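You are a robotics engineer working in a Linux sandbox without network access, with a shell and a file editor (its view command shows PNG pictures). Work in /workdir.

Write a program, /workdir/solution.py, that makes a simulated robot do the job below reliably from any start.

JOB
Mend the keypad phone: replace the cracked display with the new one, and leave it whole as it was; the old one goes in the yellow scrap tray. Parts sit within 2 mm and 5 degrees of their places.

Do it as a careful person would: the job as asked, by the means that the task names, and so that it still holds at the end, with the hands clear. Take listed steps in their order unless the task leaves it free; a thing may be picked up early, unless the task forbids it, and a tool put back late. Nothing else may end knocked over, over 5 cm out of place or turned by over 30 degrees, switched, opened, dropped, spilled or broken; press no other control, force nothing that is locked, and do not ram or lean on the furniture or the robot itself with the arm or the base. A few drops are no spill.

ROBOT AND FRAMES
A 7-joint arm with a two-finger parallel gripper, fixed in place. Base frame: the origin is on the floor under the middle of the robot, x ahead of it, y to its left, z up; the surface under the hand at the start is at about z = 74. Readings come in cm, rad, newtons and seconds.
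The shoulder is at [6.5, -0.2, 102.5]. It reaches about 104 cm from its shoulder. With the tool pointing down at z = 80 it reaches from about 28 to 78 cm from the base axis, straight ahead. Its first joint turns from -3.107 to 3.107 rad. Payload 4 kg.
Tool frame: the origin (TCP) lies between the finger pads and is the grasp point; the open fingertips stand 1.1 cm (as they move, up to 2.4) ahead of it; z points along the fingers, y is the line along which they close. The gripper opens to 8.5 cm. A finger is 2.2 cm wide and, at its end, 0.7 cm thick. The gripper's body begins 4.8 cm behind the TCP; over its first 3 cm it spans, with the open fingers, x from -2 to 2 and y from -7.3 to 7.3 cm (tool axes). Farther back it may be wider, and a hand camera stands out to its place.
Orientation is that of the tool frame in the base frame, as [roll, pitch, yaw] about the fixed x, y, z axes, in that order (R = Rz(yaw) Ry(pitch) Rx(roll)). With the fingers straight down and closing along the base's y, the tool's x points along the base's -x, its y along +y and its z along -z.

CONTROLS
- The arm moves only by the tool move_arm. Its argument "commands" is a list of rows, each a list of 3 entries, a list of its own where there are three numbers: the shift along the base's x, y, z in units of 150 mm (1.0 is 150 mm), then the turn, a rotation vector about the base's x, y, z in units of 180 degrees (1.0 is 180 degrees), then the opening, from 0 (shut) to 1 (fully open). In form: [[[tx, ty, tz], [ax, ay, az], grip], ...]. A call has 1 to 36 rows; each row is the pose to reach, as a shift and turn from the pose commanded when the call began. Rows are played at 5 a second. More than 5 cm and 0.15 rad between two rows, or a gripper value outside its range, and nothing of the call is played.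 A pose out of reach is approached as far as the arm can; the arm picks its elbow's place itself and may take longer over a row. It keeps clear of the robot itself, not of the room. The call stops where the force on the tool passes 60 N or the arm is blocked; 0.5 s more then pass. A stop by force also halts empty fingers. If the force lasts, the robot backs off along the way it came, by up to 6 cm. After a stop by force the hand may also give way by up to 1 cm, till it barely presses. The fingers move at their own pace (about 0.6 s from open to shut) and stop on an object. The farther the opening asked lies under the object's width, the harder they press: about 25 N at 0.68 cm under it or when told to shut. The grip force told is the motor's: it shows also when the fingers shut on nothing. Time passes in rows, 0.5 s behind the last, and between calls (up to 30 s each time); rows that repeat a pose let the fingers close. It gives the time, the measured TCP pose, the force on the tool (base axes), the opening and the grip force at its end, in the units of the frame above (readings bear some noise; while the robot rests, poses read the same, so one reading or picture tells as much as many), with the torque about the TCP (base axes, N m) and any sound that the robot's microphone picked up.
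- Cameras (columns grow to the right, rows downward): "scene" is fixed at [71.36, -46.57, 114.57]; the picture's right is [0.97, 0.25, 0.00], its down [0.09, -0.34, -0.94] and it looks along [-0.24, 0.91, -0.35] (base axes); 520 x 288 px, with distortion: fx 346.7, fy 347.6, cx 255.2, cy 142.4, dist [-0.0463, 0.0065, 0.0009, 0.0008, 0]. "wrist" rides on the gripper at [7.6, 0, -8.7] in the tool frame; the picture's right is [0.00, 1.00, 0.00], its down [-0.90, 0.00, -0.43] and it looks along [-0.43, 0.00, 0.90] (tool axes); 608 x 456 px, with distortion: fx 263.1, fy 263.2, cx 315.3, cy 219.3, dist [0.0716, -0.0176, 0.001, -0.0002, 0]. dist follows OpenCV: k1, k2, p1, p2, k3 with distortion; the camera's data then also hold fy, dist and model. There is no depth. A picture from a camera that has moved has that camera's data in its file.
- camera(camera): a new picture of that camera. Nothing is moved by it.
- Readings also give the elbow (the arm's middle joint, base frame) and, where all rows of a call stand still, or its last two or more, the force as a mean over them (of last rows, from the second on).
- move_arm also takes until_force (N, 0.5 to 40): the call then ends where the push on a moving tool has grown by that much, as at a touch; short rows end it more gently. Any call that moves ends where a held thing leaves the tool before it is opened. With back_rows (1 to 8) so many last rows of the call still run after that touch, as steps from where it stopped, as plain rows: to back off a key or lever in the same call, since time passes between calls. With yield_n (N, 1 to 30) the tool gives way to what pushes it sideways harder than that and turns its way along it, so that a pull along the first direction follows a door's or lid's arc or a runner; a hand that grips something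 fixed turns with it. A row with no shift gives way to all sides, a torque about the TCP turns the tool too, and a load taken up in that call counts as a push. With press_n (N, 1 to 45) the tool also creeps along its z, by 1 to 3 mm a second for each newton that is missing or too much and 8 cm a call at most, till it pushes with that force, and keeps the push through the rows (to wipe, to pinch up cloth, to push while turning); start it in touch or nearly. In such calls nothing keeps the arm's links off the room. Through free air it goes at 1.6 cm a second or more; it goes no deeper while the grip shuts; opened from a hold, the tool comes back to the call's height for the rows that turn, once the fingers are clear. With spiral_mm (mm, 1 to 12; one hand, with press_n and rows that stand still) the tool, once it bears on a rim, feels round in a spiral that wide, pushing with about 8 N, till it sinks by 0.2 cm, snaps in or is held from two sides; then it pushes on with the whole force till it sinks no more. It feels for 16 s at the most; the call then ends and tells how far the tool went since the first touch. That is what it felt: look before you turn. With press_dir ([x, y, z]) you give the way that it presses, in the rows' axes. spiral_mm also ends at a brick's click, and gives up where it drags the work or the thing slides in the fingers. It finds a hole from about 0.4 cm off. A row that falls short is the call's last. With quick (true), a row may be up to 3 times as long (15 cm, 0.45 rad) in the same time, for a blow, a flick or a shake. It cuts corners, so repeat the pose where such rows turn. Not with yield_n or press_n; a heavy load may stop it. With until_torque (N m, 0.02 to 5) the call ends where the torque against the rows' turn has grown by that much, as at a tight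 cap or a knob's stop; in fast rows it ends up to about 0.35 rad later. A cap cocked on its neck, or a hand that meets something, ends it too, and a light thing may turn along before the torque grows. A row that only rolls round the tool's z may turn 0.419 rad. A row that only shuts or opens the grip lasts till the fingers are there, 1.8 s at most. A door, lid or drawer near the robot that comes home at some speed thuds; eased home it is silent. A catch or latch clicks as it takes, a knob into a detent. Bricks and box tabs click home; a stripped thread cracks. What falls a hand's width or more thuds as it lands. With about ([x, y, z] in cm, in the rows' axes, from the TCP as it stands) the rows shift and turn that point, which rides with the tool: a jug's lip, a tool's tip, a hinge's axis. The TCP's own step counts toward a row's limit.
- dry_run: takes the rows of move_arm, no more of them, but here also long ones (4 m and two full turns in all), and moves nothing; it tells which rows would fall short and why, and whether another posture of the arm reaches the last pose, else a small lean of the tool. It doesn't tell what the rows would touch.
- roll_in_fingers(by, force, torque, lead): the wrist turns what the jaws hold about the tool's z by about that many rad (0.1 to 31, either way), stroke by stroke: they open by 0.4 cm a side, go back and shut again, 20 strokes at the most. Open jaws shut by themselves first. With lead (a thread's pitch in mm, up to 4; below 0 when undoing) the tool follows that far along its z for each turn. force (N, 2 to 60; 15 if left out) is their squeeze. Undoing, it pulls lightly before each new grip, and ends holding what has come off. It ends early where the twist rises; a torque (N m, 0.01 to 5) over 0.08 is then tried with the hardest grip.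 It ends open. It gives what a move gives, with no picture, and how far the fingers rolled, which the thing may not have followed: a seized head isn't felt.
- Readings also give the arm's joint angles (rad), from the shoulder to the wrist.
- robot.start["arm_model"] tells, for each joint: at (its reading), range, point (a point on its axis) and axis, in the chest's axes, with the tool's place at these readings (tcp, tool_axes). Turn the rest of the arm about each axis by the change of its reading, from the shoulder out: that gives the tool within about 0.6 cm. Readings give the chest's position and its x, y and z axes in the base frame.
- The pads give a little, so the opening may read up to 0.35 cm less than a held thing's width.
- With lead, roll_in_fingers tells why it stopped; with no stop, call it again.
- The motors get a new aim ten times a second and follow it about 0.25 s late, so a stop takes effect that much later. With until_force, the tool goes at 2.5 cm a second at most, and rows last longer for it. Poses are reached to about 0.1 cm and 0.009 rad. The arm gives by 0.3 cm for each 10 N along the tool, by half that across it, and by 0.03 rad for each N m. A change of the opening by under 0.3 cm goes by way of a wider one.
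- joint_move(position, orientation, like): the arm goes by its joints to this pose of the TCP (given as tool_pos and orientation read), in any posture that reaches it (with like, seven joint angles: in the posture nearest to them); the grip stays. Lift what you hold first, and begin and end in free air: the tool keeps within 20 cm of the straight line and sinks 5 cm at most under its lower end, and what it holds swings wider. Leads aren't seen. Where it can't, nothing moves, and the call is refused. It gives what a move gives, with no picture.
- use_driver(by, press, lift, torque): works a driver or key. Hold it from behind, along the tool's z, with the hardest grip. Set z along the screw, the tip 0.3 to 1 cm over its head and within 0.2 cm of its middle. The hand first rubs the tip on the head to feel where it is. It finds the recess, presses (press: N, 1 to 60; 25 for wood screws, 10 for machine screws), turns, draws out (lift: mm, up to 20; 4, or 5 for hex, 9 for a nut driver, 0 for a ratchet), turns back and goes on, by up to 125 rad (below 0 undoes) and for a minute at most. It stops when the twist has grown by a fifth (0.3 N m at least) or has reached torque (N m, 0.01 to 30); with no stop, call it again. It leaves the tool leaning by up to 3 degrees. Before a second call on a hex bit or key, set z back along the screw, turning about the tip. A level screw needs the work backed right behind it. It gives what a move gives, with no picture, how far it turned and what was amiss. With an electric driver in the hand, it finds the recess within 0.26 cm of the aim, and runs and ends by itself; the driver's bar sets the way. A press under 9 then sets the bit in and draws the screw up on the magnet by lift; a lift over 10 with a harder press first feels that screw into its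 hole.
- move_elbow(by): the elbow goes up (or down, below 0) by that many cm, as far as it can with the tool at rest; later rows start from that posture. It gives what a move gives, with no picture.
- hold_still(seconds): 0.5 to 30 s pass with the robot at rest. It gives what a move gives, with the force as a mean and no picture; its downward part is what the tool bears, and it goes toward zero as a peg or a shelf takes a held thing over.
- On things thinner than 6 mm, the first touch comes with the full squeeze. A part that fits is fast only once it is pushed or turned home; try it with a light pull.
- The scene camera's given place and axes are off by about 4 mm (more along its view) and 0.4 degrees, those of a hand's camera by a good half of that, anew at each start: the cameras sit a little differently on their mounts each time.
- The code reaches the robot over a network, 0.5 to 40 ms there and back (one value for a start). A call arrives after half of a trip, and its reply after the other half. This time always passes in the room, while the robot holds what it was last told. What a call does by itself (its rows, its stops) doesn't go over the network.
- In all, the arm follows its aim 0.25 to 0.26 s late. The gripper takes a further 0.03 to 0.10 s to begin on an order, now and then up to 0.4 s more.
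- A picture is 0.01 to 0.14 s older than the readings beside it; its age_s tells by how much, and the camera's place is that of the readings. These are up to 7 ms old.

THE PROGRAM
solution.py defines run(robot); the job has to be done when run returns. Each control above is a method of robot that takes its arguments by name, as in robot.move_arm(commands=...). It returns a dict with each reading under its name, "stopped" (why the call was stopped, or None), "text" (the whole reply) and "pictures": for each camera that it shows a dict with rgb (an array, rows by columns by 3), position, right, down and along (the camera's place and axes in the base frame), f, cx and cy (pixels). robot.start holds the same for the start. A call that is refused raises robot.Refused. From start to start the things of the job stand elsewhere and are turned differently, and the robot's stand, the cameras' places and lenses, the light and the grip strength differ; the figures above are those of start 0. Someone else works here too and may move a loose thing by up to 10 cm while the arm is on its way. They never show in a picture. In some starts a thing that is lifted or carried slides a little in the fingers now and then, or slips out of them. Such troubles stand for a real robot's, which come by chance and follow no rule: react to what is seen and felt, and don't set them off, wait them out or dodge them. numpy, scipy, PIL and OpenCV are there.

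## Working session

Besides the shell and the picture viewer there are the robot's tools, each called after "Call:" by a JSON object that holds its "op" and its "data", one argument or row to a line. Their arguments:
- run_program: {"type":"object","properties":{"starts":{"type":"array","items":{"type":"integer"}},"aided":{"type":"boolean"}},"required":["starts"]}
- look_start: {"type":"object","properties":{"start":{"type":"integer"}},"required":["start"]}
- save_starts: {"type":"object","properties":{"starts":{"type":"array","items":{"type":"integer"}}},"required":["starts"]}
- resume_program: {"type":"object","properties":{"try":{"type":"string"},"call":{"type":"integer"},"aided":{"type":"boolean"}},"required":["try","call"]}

Start 0 reads:
time_s: 0.0
tool_pos: [19.33, 41.79, 99.62]
orientation: [-3.141, 0.0, 3.142]
contact_force: [0.5, 0.4, -1.5]
ft_torque: [-0.01, -0.01, 0.01]
finger_gap: 8.53
gripper_force: 0.0
joint angles: [1.253, 0.354, -0.007, 1.588, 0.003, 1.201, 1.88]
elbow: [11.07, 13.72, 141.99]
chest position: [-0.01, -0.0, 102.47]
chest axes: [[1.0, 0.0, 0.0], [0.0, 1.0, 0.0], [0.0, 0.0, 1.0]]
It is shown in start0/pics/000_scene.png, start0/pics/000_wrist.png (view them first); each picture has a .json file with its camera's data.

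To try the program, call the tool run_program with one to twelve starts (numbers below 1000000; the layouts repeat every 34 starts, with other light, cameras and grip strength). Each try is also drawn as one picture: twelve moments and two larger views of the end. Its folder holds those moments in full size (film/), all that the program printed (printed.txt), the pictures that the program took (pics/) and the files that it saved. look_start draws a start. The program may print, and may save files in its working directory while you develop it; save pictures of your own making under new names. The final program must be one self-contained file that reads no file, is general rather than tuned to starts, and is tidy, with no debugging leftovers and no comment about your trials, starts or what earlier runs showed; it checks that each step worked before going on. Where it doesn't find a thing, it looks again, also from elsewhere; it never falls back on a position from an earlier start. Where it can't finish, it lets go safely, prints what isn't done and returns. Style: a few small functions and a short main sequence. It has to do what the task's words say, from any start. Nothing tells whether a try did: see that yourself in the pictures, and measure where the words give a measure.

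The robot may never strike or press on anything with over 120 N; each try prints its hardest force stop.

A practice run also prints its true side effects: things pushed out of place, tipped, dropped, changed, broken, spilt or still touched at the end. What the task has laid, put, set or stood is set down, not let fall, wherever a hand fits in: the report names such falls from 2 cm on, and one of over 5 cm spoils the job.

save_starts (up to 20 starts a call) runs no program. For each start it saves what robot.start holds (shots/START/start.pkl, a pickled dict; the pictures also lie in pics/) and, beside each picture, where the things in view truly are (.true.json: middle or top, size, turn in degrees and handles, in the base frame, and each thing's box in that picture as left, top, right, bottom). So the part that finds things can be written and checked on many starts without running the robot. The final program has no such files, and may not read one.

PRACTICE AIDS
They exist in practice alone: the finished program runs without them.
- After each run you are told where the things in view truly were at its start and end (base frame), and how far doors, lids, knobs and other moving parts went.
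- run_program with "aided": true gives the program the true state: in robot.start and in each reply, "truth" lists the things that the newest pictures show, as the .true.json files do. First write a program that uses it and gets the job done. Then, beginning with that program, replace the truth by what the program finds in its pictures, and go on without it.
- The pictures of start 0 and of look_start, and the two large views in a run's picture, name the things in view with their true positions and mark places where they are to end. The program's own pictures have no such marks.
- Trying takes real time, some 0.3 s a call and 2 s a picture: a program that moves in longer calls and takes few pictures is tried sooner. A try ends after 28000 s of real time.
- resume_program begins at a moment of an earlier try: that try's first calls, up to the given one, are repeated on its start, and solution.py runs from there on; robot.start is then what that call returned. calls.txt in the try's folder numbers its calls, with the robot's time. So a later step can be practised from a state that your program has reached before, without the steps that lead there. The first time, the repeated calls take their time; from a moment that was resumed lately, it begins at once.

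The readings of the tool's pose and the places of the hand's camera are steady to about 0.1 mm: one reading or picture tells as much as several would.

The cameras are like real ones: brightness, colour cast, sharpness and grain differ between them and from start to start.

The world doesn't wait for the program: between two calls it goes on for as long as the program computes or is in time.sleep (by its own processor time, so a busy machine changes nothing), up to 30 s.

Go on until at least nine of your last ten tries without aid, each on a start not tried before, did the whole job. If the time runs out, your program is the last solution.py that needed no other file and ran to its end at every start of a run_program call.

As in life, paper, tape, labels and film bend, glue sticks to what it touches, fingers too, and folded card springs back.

```bash
cd /workdir; ls -laR . | head -50; cat start0/pics/*.json; nproc; free -g; python3 -V
```

```text
.:
total 16
drwxr-xr-x  4 agent agent 4096 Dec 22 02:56 .
drwxr-xr-x 22 root  root  4096 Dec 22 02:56 ..
drwxr-xr-x  2 agent agent 4096 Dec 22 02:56 pics
drwxr-xr-x  3 agent agent 4096 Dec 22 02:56 start0

./pics:
total 8
drwxr-xr-x 2 agent agent 4096 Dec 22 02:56 .
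drwxr-xr-x 4 agent agent 4096 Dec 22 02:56 ..

./start0:
total 12
drwxr-xr-x 3 agent agent 4096 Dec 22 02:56 .
drwxr-xr-x 4 agent agent 4096 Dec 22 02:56 ..
drwxr-xr-x 2 agent agent 4096 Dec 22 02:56 pics

./start0/pics:
total 584
drwxr-xr-x 2 agent agent   4096 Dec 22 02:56 .
drwxr-xr-x 3 agent agent   4096 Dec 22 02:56 ..
-rw-r--r-- 1 agent agent    273 Jan  1  1970 000_scene.json
-rw-r--r-- 1 agent agent 219192 Jan  1  1970 000_scene.png
-rw-r--r-- 1 agent agent    269 Jan  1  1970 000_wrist.json
-rw-r--r-- 1 agent agent 356359 Jan  1  1970 000_wrist.png
{"position": [71.36, -46.57, 114.57], "right": [0.9674, 0.2532, 0.0], "down": [0.0878, -0.3354, -0.938], "along": [-0.2375, 0.9074, -0.3467], "f": 346.7, "cx": 255.2, "cy": 142.4, "fy": 347.6, "dist": [-0.0463, 0.0065, 0.0009, 0.0008, 0], "model": "radial", "age_s": 0.115}{"position": [11.93, 41.83, 108.35], "right": [0.0007, 1.0, -0.0008], "down": [0.9029, -0.0003, 0.43], "along": [0.43, -0.0011, -0.9029], "f": 263.1, "cx": 315.3, "cy": 219.3, "fy": 263.2, "dist": [0.0716, -0.0176, 0.001, -0.0002, 0], "model": "radial", "age_s": 0.041}2
               total        used        free      shared  buff/cache   available
Mem:               3           0           3           0           0           3
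Swap:              0           0           0
Python 3.13.15
```

View /workdir/start0/pics/000_scene.png

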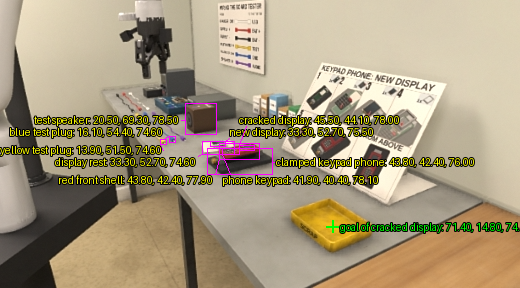

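View /workdir/start0/pics/000_wrist.png

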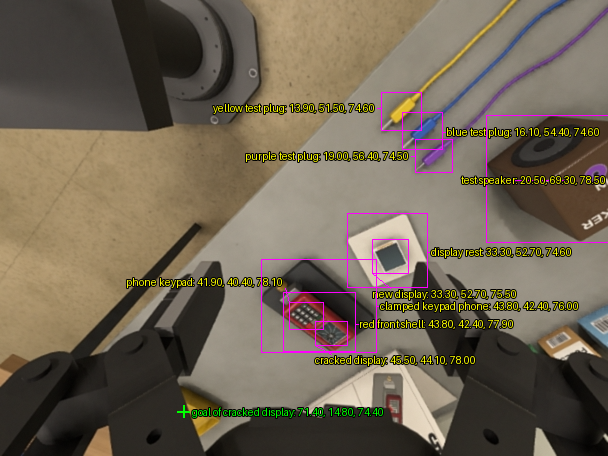

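Call:
{"op": "save_starts", "data": {
  "starts": [0,1,2,3,4,5,6,7,8,9,10,11,12,13,14,15,16,17,18,19]
}}

```text
shots/0: start.pkl, pics/000_scene.true.json, pics/000_wrist.true.json
shots/1: start.pkl, pics/000_scene.true.json, pics/000_wrist.true.json
shots/2: start.pkl, pics/000_scene.true.json, pics/000_wrist.true.json
shots/3: start.pkl, pics/000_scene.true.json, pics/000_wrist.true.json
shots/4: start.pkl, pics/000_scene.true.json, pics/000_wrist.true.json
shots/5: start.pkl, pics/000_scene.true.json, pics/000_wrist.true.json
shots/6: start.pkl, pics/000_scene.true.json, pics/000_wrist.true.json
shots/7: start.pkl, pics/000_scene.true.json, pics/000_wrist.true.json
shots/8: start.pkl, pics/000_scene.true.json, pics/000_wrist.true.json
shots/9: start.pkl, pics/000_scene.true.json, pics/000_wrist.true.json
shots/10: start.pkl, pics/000_scene.true.json, pics/000_wrist.true.json
shots/11: start.pkl, pics/000_scene.true.json, pics/000_wrist.true.json
shots/12: start.pkl, pics/000_scene.true.json, pics/000_wrist.true.json
shots/13: start.pkl, pics/000_scene.true.json, pics/000_wrist.true.json
shots/14: start.pkl, pics/000_scene.true.json, pics/000_wrist.true.json
shots/15: start.pkl, pics/000_scene.true.json, pics/000_wrist.true.json
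shots/16: start.pkl, pics/000_scene.true.json, pics/000_wrist.true.json
shots/17: start.pkl, pics/000_scene.true.json, pics/000_wrist.true.json
shots/18: start.pkl, pics/000_scene.true.json, pics/000_wrist.true.json
shots/19: start.pkl, pics/000_scene.true.json, pics/000_wrist.true.json
```

Call:
{"op": "look_start", "data": {
  "start": 1
}}

```text
time_s: 0.0
tool_pos: [15.29, 45.74, 99.71]
orientation: [-3.141, 0.0, -3.142]
contact_force: [-0.2, -1.0, -0.2]
ft_torque: [0.01, 0.05, 0.01]
finger_gap: 8.5
gripper_force: 0.1
joint angles: [1.337, 0.417, -0.045, 1.489, 0.019, 1.236, 1.758]
elbow: [10.52, 16.4, 140.81]
chest position: [0.0, -0.0, 102.48]
chest axes: [[1.0, 0.0002, 0.0], [-0.0002, 1.0, 0.0], [0.0, 0.0, 1.0]]
pictures: runs/002_start1/pics/000_scene.png, runs/002_start1/pics/000_wrist.png
```

```bash
cd /workdir; ls -R shots/0 runs; cat shots/0/pics/*.true.json; echo; python3 -c "
import pickle
d=pickle.load(open('shots/0/start.pkl','rb'))
for k,v in d.items():
    if k=='pictures':
        for c,p in v.items(): print(c,{a:(b if a!='rgb' else b.shape) for a,b in p.items()})
    else: print(k,v)
"; pip list 2>/dev/null
```

```text
runs:
002_start1

runs/002_start1:
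pics

runs/002_start1/pics:
000_scene.json
000_scene.png
000_wrist.json
000_wrist.png

shots/0:
pics
start.pkl

shots/0/pics:
000_scene.json
000_scene.png
000_scene.true.json
000_wrist.json
000_wrist.png
000_wrist.true.json
{"time_s": 0.0, "things": [{"name": "new display", "centre": [33.3, 52.7, 75.5], "size": [3.6, 4.6, 0.3], "yaw": -62.0, "tilt": 0, "foot_top_z": [75.3, 75.6], "box": [210, 141, 225, 146]}, {"name": "phone keypad", "centre": [41.9, 40.4, 78.1], "size": [3.7, 4.3, 0.9], "yaw": -45.0, "tilt": 0, "foot_top_z": [77.6, 78.5], "box": [222, 148, 239, 154]}, {"name": "red front shell", "centre": [43.8, 42.4, 77.9], "size": [5.0, 11.4, 1.1], "yaw": -45.0, "tilt": 0, "foot_top_z": [77.3, 78.4], "box": [219, 143, 259, 159]}, {"name": "cracked display", "centre": [45.5, 44.1, 78.0], "size": [3.6, 4.6, 0.3], "yaw": -45.0, "tilt": 0, "foot_top_z": [77.8, 78.2], "box": [239, 145, 254, 150]}, {"name": "scrap", "top": [71.4, 14.8, 74.4], "size": [12.4, 10.4], "yaw": -45.0}, {"name": "yellow test plug", "centre": [13.9, 51.5, 74.6], "size": [1.2, 1.2, 5.4], "yaw": 45.0, "tilt": 90, "foot_top_z": [74.0, 75.2], "box": [160, 139, 166, 144]}, {"name": "blue test plug", "centre": [16.1, 54.4, 74.6], "size": [1.2, 1.2, 5.4], "yaw": 45.0, "tilt": 90, "foot_top_z": [74.0, 75.2], "box": [169, 136, 175, 142]}, {"name": "purple test plug", "centre": [19.0, 56.4, 74.5], "size": [1.1, 1.1, 5.2], "yaw": 45.0, "tilt": 90, "foot_top_z": [74.0, 75.1]}, {"name": "display rest", "centre": [33.3, 52.7, 74.6], "size": [9.0, 10.0, 1.3], "yaw": -62.0, "tilt": 0, "foot_top_z": [74.0, 75.3], "box": [202, 141, 234, 154]}, {"name": "clamped keypad phone", "centre": [43.8, 42.4, 76.0], "size": [10.4, 17.0, 4.0], "yaw": -45.0, "tilt": 0, "foot_top_z": [74.0, 78.0], "box": [207, 148, 272, 174]}, {"name":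 "test speaker", "centre": [20.5, 69.3, 78.5], "size": [8.0, 9.0, 9.0], "yaw": -45.0, "tilt": 0, "foot_top_z": [74.0, 83.0], "box": [185, 103, 216, 134]}]}{"time_s": 0.0, "things": [{"name": "new display", "centre": [33.3, 52.7, 75.5], "size": [3.6, 4.6, 0.3], "yaw": -62.0, "tilt": 0, "foot_top_z": [75.3, 75.6], "box": [372, 239, 408, 273]}, {"name": "phone keypad", "centre": [41.9, 40.4, 78.1], "size": [3.7, 4.3, 0.9], "yaw": -45.0, "tilt": 0, "foot_top_z": [77.6, 78.5], "box": [289, 302, 323, 329]}, {"name": "red front shell", "centre": [43.8, 42.4, 77.9], "size": [5.0, 11.4, 1.1], "yaw": -45.0, "tilt": 0, "foot_top_z": [77.3, 78.4], "box": [283, 292, 355, 351]}, {"name": "cracked display", "centre": [45.5, 44.1, 78.0], "size": [3.6, 4.6, 0.3], "yaw": -45.0, "tilt": 0, "foot_top_z": [77.8, 78.2], "box": [315, 321, 347, 345]}, {"name": "scrap", "top": [71.4, 14.8, 74.4], "size": [12.4, 10.4], "yaw": -45.0}, {"name": "yellow test plug", "centre": [13.9, 51.5, 74.6], "size": [1.2, 1.2, 5.4], "yaw": 45.0, "tilt": 90, "foot_top_z": [74.0, 75.2], "box": [381, 92, 421, 130]}, {"name": "blue test plug", "centre": [16.1, 54.4, 74.6], "size": [1.2, 1.2, 5.4], "yaw": 45.0, "tilt": 90, "foot_top_z": [74.0, 75.2], "box": [402, 112, 442, 149]}, {"name": "purple test plug", "centre": [19.0, 56.4, 74.5], "size": [1.1, 1.1, 5.2], "yaw": 45.0, "tilt": 90, "foot_top_z": [74.0, 75.1], "box": [415, 139, 452, 172]}, {"name": "display rest", "centre": [33.3, 52.7, 74.6], "size": [9.0, 10.0, 1.3], "yaw": -62.0, "tilt": 0, "foot_top_z": [74.0, 75.3], "box": [347, 213, 427, 287]}, {"name": "clamped keypad phone", "centre": [43.8, 42.4, 76.0], "size": [10.4, 17.0, 4.0], "yaw": -45.0, "tilt": 0, "foot_top_z": [74.0, 78.0], "box": [261, 259, 376, 352]}, {"name": "test speaker", "centre": [20.5, 69.3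, 78.5], "size": [8.0, 9.0, 9.0], "yaw": -45.0, "tilt": 0, "foot_top_z": [74.0, 83.0], "box": [486, 115, 640, 242]}]}
stopped None
text time_s: 0.0
tool_pos: [19.33, 41.79, 99.62]
orientation: [-3.141, 0.0, 3.142]
contact_force: [0.5, 0.4, -1.5]
ft_torque: [-0.01, -0.01, 0.01]
finger_gap: 8.53
gripper_force: 0.0
joint angles: [1.253, 0.354, -0.007, 1.588, 0.003, 1.201, 1.88]
elbow: [11.07, 13.72, 141.99]
chest position: [-0.01, -0.0, 102.47]
chest axes: [[1.0, 0.0, 0.0], [0.0, 1.0, 0.0], [0.0, 0.0, 1.0]]
time_s 0.0
tool_pos [19.33, 41.79, 99.62]
orientation [-3.141, 0.0, 3.142]
contact_force [0.5, 0.4, -1.5]
ft_torque [-0.01, -0.01, 0.01]
finger_gap 8.53
gripper_force 0.0
joint angles [1.253, 0.354, -0.007, 1.588, 0.003, 1.201, 1.88]
elbow [11.07, 13.72, 141.99]
chest position [-0.01, -0.0, 102.47]
chest axes [[1.0, 0.0, 0.0], [0.0, 1.0, 0.0], [0.0, 0.0, 1.0]]
scene {'position': array([ 71.36, -46.57, 114.57]), 'right': array([0.9674, 0.2532, 0.    ]), 'down': array([ 0.0878, -0.3354, -0.938 ]), 'along': array([-0.2375,  0.9074, -0.3467]), 'f': 346.7, 'cx': 255.2, 'cy': 142.4, 'fy': 347.6, 'dist': array([-0.0463,  0.0065,  0.0009,  0.0008,  0.    ]), 'model': 'radial', 'age_s': 0.115, 'rgb': (288, 520, 3)}
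wrist {'position': array([ 11.93,  41.83, 108.35]), 'right': array([ 7.e-04,  1.e+00, -8.e-04]), 'down': array([ 9.029e-01, -3.000e-04,  4.300e-01]), 'along': array([ 0.43  , -0.0011, -0.9029]), 'f': 263.1, 'cx': 315.3, 'cy': 219.3, 'fy': 263.2, 'dist': array([ 0.0716, -0.0176,  0.001 , -0.0002,  0.    ]), 'model': 'radial', 'age_s': 0.041, 'rgb': (456, 608, 3)}
arm_model {'at': [1.2535, 0.35395, -0.00733, 1.58738, 0.00262, 1.20009, 1.88007], 'range': [[-3.05433, 3.05433], [-2.19911, 2.19911], [-3.05433, 3.05433], [0.03491, 2.53073], [-3.05433, 3.05433], [-2.04204, 2.04204], [-3.05433, 3.05433]], 'point': [[6.0, 0.0, -12.84], [6.51, -0.17, 0.0], [9.39, 6.56, 19.73], [11.06, 13.68, 39.47], [16.37, 32.38, 31.92], [19.36, 41.79, 28.09], [19.34, 41.8, 11.34]], 'axis': [[0.0, 0.0, 1.0], [-0.9501, 0.312, 0.0], [-0.1081, -0.3293, -0.938], [-0.9522, 0.3054, 0.0026], [-0.2838, -0.8879, 0.3622], [-0.9525, 0.3045, 0.0], [0.0, -0.0001, 1.0]], 'slides': [False, False, False, False, False, False, False], 'tcp': [19.34, 41.8, -2.86], 'tool_axes': [[-1.0, 0.0, 0.0], [0.0, 1.0, 0.0001], [0.0, 0.0001, -1.0]]}
```

View /workdir/runs/002_start1/pics/000_scene.png

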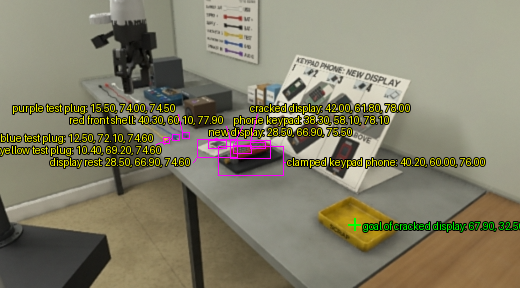

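View /workdir/runs/002_start1/pics/000_wrist.png

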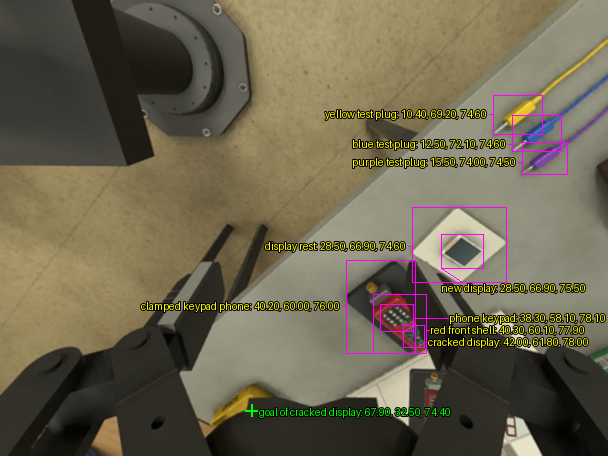

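Call:
{"op": "save_starts", "data": {
  "starts": [20,21,22,23,24,25,26,27,28,29,30,31,32,33]
}}

```text
shots/20: start.pkl, pics/000_scene.true.json, pics/000_wrist.true.json
shots/21: start.pkl, pics/000_scene.true.json, pics/000_wrist.true.json
shots/22: start.pkl, pics/000_scene.true.json, pics/000_wrist.true.json
shots/23: start.pkl, pics/000_scene.true.json, pics/000_wrist.true.json
shots/24: start.pkl, pics/000_scene.true.json, pics/000_wrist.true.json
shots/25: start.pkl, pics/000_scene.true.json, pics/000_wrist.true.json
shots/26: start.pkl, pics/000_scene.true.json, pics/000_wrist.true.json
shots/27: start.pkl, pics/000_scene.true.json, pics/000_wrist.true.json
shots/28: start.pkl, pics/000_scene.true.json, pics/000_wrist.true.json
shots/29: start.pkl, pics/000_scene.true.json, pics/000_wrist.true.json
shots/30: start.pkl, pics/000_scene.true.json, pics/000_wrist.true.json
shots/31: start.pkl, pics/000_scene.true.json, pics/000_wrist.true.json
shots/32: start.pkl, pics/000_scene.true.json, pics/000_wrist.true.json
shots/33: start.pkl, pics/000_scene.true.json, pics/000_wrist.true.json
```

```bash
cd /workdir; cat > lay.py <<'E'
import json,pickle,numpy as np
for s in range(34):
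    T={}
    for c in('scene','wrist'):
        for t in json.load(open(f'shots/{s}/pics/000_{c}.true.json'))['things']:
            T.setdefault(t['name'],t); 
            if 'box' in t: T[t['name']].setdefault('in',[]); T[t['name']]['in'].append(c[0])
    d=pickle.load(open(f'shots/{s}/start.pkl','rb'))
    def f(n):
        t=T.get(n)
        if not t: return '--'
        return f"{t.get('centre',t.get('top'))} {t['yaw']:.0f} {''.join(t.get('in',''))}"
    print(s,d['tool_pos'],np.round(d['orientation'],2),'| shell',f('red front shell'),'| new',f('new display'),'| scrap',f('scrap'))
    print('     ',[ (n,T[n].get('size')) for n in T if n not in('scrap','yellow test plug','blue test plug','purple test plug','test speaker')] if s<3 else sorted(set(T)-{'scrap','new display','phone keypad','red front shell','cracked display','display rest','clamped keypad phone'}))
E
python3 lay.py
python3 -c "
from PIL import Image
for c,n,(w,h) in(('scene',4,(520,288)),('wrist',4,(456,342))):
  for k in range(2):
    im=Image.new('RGB',(w*n,h*4))
    for i in range(16):
        im.paste(Image.open(f'shots/{k*16+i}/pics/000_{c}.png').resize((w,h)),(w*(i%n),h*(i//n)))
    im.save(f'pics/m_{c}{k}.png')
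"
```

```text
0 [19.33, 41.79, 99.62] [-3.14  0.    3.14] | shell [43.8, 42.4, 77.9] -45 sw | new [33.3, 52.7, 75.5] -62 sw | scrap [71.4, 14.8, 74.4] -45 
      [('new display', [3.6, 4.6, 0.3]), ('phone keypad', [3.7, 4.3, 0.9]), ('red front shell', [5.0, 11.4, 1.1]), ('cracked display', [3.6, 4.6, 0.3]), ('display rest', [9.0, 10.0, 1.3]), ('clamped keypad phone', [10.4, 17.0, 4.0])]
1 [15.29, 45.74, 99.71] [-3.14  0.   -3.14] | shell [40.3, 60.1, 77.9] -45 sw | new [28.5, 66.9, 75.5] -34 sw | scrap [67.9, 32.5, 74.4] -45 
      [('new display', [3.6, 4.6, 0.3]), ('phone keypad', [3.7, 4.3, 0.9]), ('red front shell', [5.0, 11.4, 1.1]), ('cracked display', [3.6, 4.6, 0.3]), ('display rest', [9.0, 10.0, 1.3]), ('clamped keypad phone', [10.4, 17.0, 4.0])]
2 [48.14, 25.2, 101.49] [ 3.14  0.   -3.14] | shell [40.3, 53.0, 77.9] -45 sw | new [26.4, 61.3, 75.5] -75 s | scrap [67.9, 25.5, 74.4] -45 
      [('new display', [3.6, 4.6, 0.3]), ('phone keypad', [3.7, 4.3, 0.9]), ('display retainer', [4.2, 5.2, 0.7]), ('red front shell', [5.0, 11.4, 1.1]), ('cracked display', [3.6, 4.6, 0.3]), ('yellow scrap tray', [13.0, 11.0, 2.4]), ('clamped keypad phone', [10.4, 17.0, 4.0]), ('repair leaflet', [42.0, 19.3, 26.5])]
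3 [41.55, 19.69, 103.25] [-3.14  0.    3.14] | shell [43.8, 49.5, 77.9] -45 sw | new [35.1, 68.9, 75.5] -43 s | scrap [71.4, 21.9, 74.4] -45 
      ['display retainer', 'yellow scrap tray']
4 [33.31, 31.71, 108.43] [ 3.14  0.   -3.14] | shell [43.8, 56.6, 77.9] -45 sw | new [32.3, 73.3, 75.5] -62 sw | scrap [71.4, 29.0, 74.4] -45 
      []
5 [32.31, 32.71, 106.37] [-3.14  0.    3.14] | shell [36.8, 42.4, 77.9] -45 sw | new [18.5, 47.0, 75.5] -78 sw | scrap [64.3, 14.9, 74.4] -45 
      ['repair leaflet']
6 [21.3, 40.75, 107.33] [-3.14  0.    3.14] | shell [36.8, 42.4, 77.9] -45 sw | new [24.9, 59.3, 75.5] -32 sw | scrap [64.3, 14.8, 74.4] -45 
      ['blue test plug', 'purple test plug', 'test speaker', 'yellow test plug']
7 [44.61, 13.42, 101.68] [-3.14  0.    3.14] | shell [36.8, 42.4, 77.9] -45 sw | new [22.9, 51.9, 75.5] -33 s | scrap [64.3, 14.9, 74.4] -45 
      ['display retainer', 'repair leaflet', 'yellow scrap tray']
8 [41.68, 25.11, 109.42] [ 3.14  0.   -3.14] | shell [40.3, 60.1, 77.9] -45 sw | new [22.8, 65.9, 75.5] -56 sw | scrap [67.9, 32.5, 74.4] -45 
      ['display retainer', 'yellow scrap tray']
9 [45.43, 7.06, 105.09] [3.14 0.   3.14] | shell [43.8, 49.5, 77.9] -45 sw | new [34.7, 66.1, 75.5] -54 s | scrap [71.4, 21.9, 74.4] -45 
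      ['yellow scrap tray']
10 [33.98, 27.99, 104.38] [-3.14  0.    3.14] | shell [40.3, 46.0, 77.9] -45 sw | new [20.8, 51.6, 75.5] -42 sw | scrap [67.9, 18.4, 74.4] -45 
      []
11 [45.99, -0.45, 103.11] [3.14 0.   3.14] | shell [43.8, 49.5, 77.9] -45 s | new [37.2, 60.6, 75.5] -37 s | scrap [71.4, 21.9, 74.4] -45 
      ['yellow scrap tray']
12 [41.85, 6.81, 109.18] [-3.14  0.   -3.14] | shell [43.8, 56.6, 77.9] -45 sw | new [36.0, 70.3, 75.5] -26 s | scrap [71.4, 29.0, 74.4] -45 
      []
13 [5.72, 43.81, 105.96] [-3.14  0.    3.14] | shell [33.2, 46.0, 77.9] -45 sw | new [21.0, 54.6, 75.5] -10 sw | scrap [60.8, 18.4, 74.4] -45 
      ['blue test plug', 'purple test plug', 'test speaker', 'yellow test plug']
14 [33.25, 31.75, 106.24] [-3.14  0.    3.14] | shell [40.3, 46.0, 77.9] -45 sw | new [30.5, 56.2, 75.5] -44 sw | scrap [67.9, 18.4, 74.4] -45 
      []
15 [34.77, 36.28, 101.81] [3.14 0.   3.14] | shell [29.7, 49.5, 77.9] -45 sw | new [20.6, 63.9, 75.5] -68 sw | scrap [57.3, 21.9, 74.4] -45 
      ['display retainer', 'repair leaflet', 'yellow scrap tray']
16 [2.32, 45.93, 102.68] [ 3.14  0.   -3.14] | shell [33.2, 60.1, 77.9] -45 sw | new [21.7, 69.5, 75.5] -18 sw | scrap [60.8, 32.5, 74.4] -45 
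      ['blue test plug', 'purple test plug', 'yellow test plug']
17 [17.1, 42.66, 107.67] [-3.14  0.    3.14] | shell [40.3, 53.0, 77.9] -45 sw | new [31.4, 64.2, 75.5] -9 sw | scrap [67.9, 25.5, 74.4] -45 
      ['blue test plug', 'purple test plug', 'yellow test plug']
18 [45.26, 8.06, 104.33] [-3.14  0.    3.14] | shell [40.3, 60.1, 77.9] -45 s | new [38.0, 80.2, 75.5] -59 s | scrap [67.9, 32.5, 74.4] -45 
      ['yellow scrap tray']
19 [43.69, 14.38, 106.51] [-3.14  0.    3.14] | shell [33.2, 53.0, 77.9] -45 sw | new [17.6, 61.5, 75.5] -22 s | scrap [60.8, 25.5, 74.4] -45 
      ['yellow scrap tray']
20 [21.29, 40.76, 106.95] [-3.14  0.   -3.14] | shell [33.2, 46.0, 77.9] -45 sw | new [17.7, 53.9, 75.5] -17 sw | scrap [60.8, 18.4, 74.4] -45 
      ['blue test plug', 'purple test plug', 'repair leaflet', 'test speaker', 'yellow test plug']
21 [45.24, 30.13, 103.16] [-3.14  0.    3.14] | shell [36.8, 63.6, 77.9] -45 sw | new [19.8, 65.2, 75.5] -34 s | scrap [64.3, 36.1, 74.4] -45 
      ['yellow scrap tray']
22 [22.29, 37.54, 108.8] [-3.14  0.   -3.14] | shell [36.8, 56.6, 77.9] -45 sw | new [28.9, 74.9, 75.5] -10 sw | scrap [64.3, 29.0, 74.4] -45 
      []
23 [3.24, 37.48, 106.87] [-3.14  0.    3.14] | shell [50.9, 49.5, 77.9] -45 sw | new [36.5, 52.7, 75.5] -39 sw | scrap [78.5, 21.9, 74.4] -45 
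      ['blue test plug', 'yellow test plug']
24 [22.75, 39.97, 105.95] [3.14 0.   3.14] | shell [36.8, 49.5, 77.9] -45 sw | new [21.6, 53.4, 75.5] -37 sw | scrap [64.3, 21.9, 74.4] -45 
      ['blue test plug', 'purple test plug', 'yellow test plug']
25 [44.01, 24.91, 107.6] [3.14 0.   3.14] | shell [29.7, 49.5, 77.9] -45 sw | new [21.7, 65.8, 75.5] -76 s | scrap [57.3, 21.9, 74.4] -45 
      ['display retainer', 'repair leaflet', 'yellow scrap tray']
26 [21.23, 40.79, 104.47] [-3.14  0.   -3.14] | shell [40.3, 46.0, 77.9] -45 sw | new [32.9, 61.7, 75.5] -80 sw | scrap [67.9, 18.4, 74.4] -45 
      ['blue test plug', 'purple test plug', 'test speaker', 'yellow test plug']
27 [5.68, 45.63, 99.27] [-3.14  0.   -3.14] | shell [40.3, 53.0, 77.9] -45 sw | new [31.9, 64.6, 75.5] -46 s | scrap [67.9, 25.5, 74.4] -45 
      ['blue test plug', 'purple test plug', 'test speaker', 'yellow test plug']
28 [54.35, -1.62, 100.36] [-3.14  0.   -3.14] | shell [47.4, 46.0, 77.9] -45 s | new [34.9, 54.8, 75.5] -41 s | scrap [74.9, 18.4, 74.4] -45 
      ['yellow scrap tray']
29 [42.3, 27.89, 108.25] [3.14 0.   3.14] | shell [29.7, 49.5, 77.9] -45 sw | new [18.1, 57.4, 75.5] -23 s | scrap [57.3, 21.9, 74.4] -45 
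      ['display retainer', 'repair leaflet', 'yellow scrap tray']
30 [35.17, 24.64, 107.61] [3.14 0.   3.14] | shell [36.8, 49.5, 77.9] -45 sw | new [25.8, 55.8, 75.5] -36 sw | scrap [64.3, 21.9, 74.4] -45 
      ['yellow scrap tray']
31 [43.68, 15.3, 104.51] [3.14 0.   3.14] | shell [43.8, 56.6, 77.9] -45 sw | new [39.4, 76.1, 75.5] -56 s | scrap [71.4, 29.0, 74.4] -45 
      ['yellow scrap tray']
32 [54.3, 2.23, 101.03] [-3.14  0.    3.14] | shell [43.8, 49.5, 77.9] -45 s | new [26.0, 53.0, 75.5] -62 s | scrap [71.4, 21.9, 74.4] -45 
      ['yellow scrap tray']
33 [23.26, 39.66, 109.27] [-3.14  0.   -3.14] | shell [40.3, 38.9, 77.9] -45 sw | new [36.8, 53.3, 75.5] -37 sw | scrap [67.9, 11.3, 74.4] -45 
      ['blue test plug', 'purple test plug', 'test speaker', 'yellow test plug']
```

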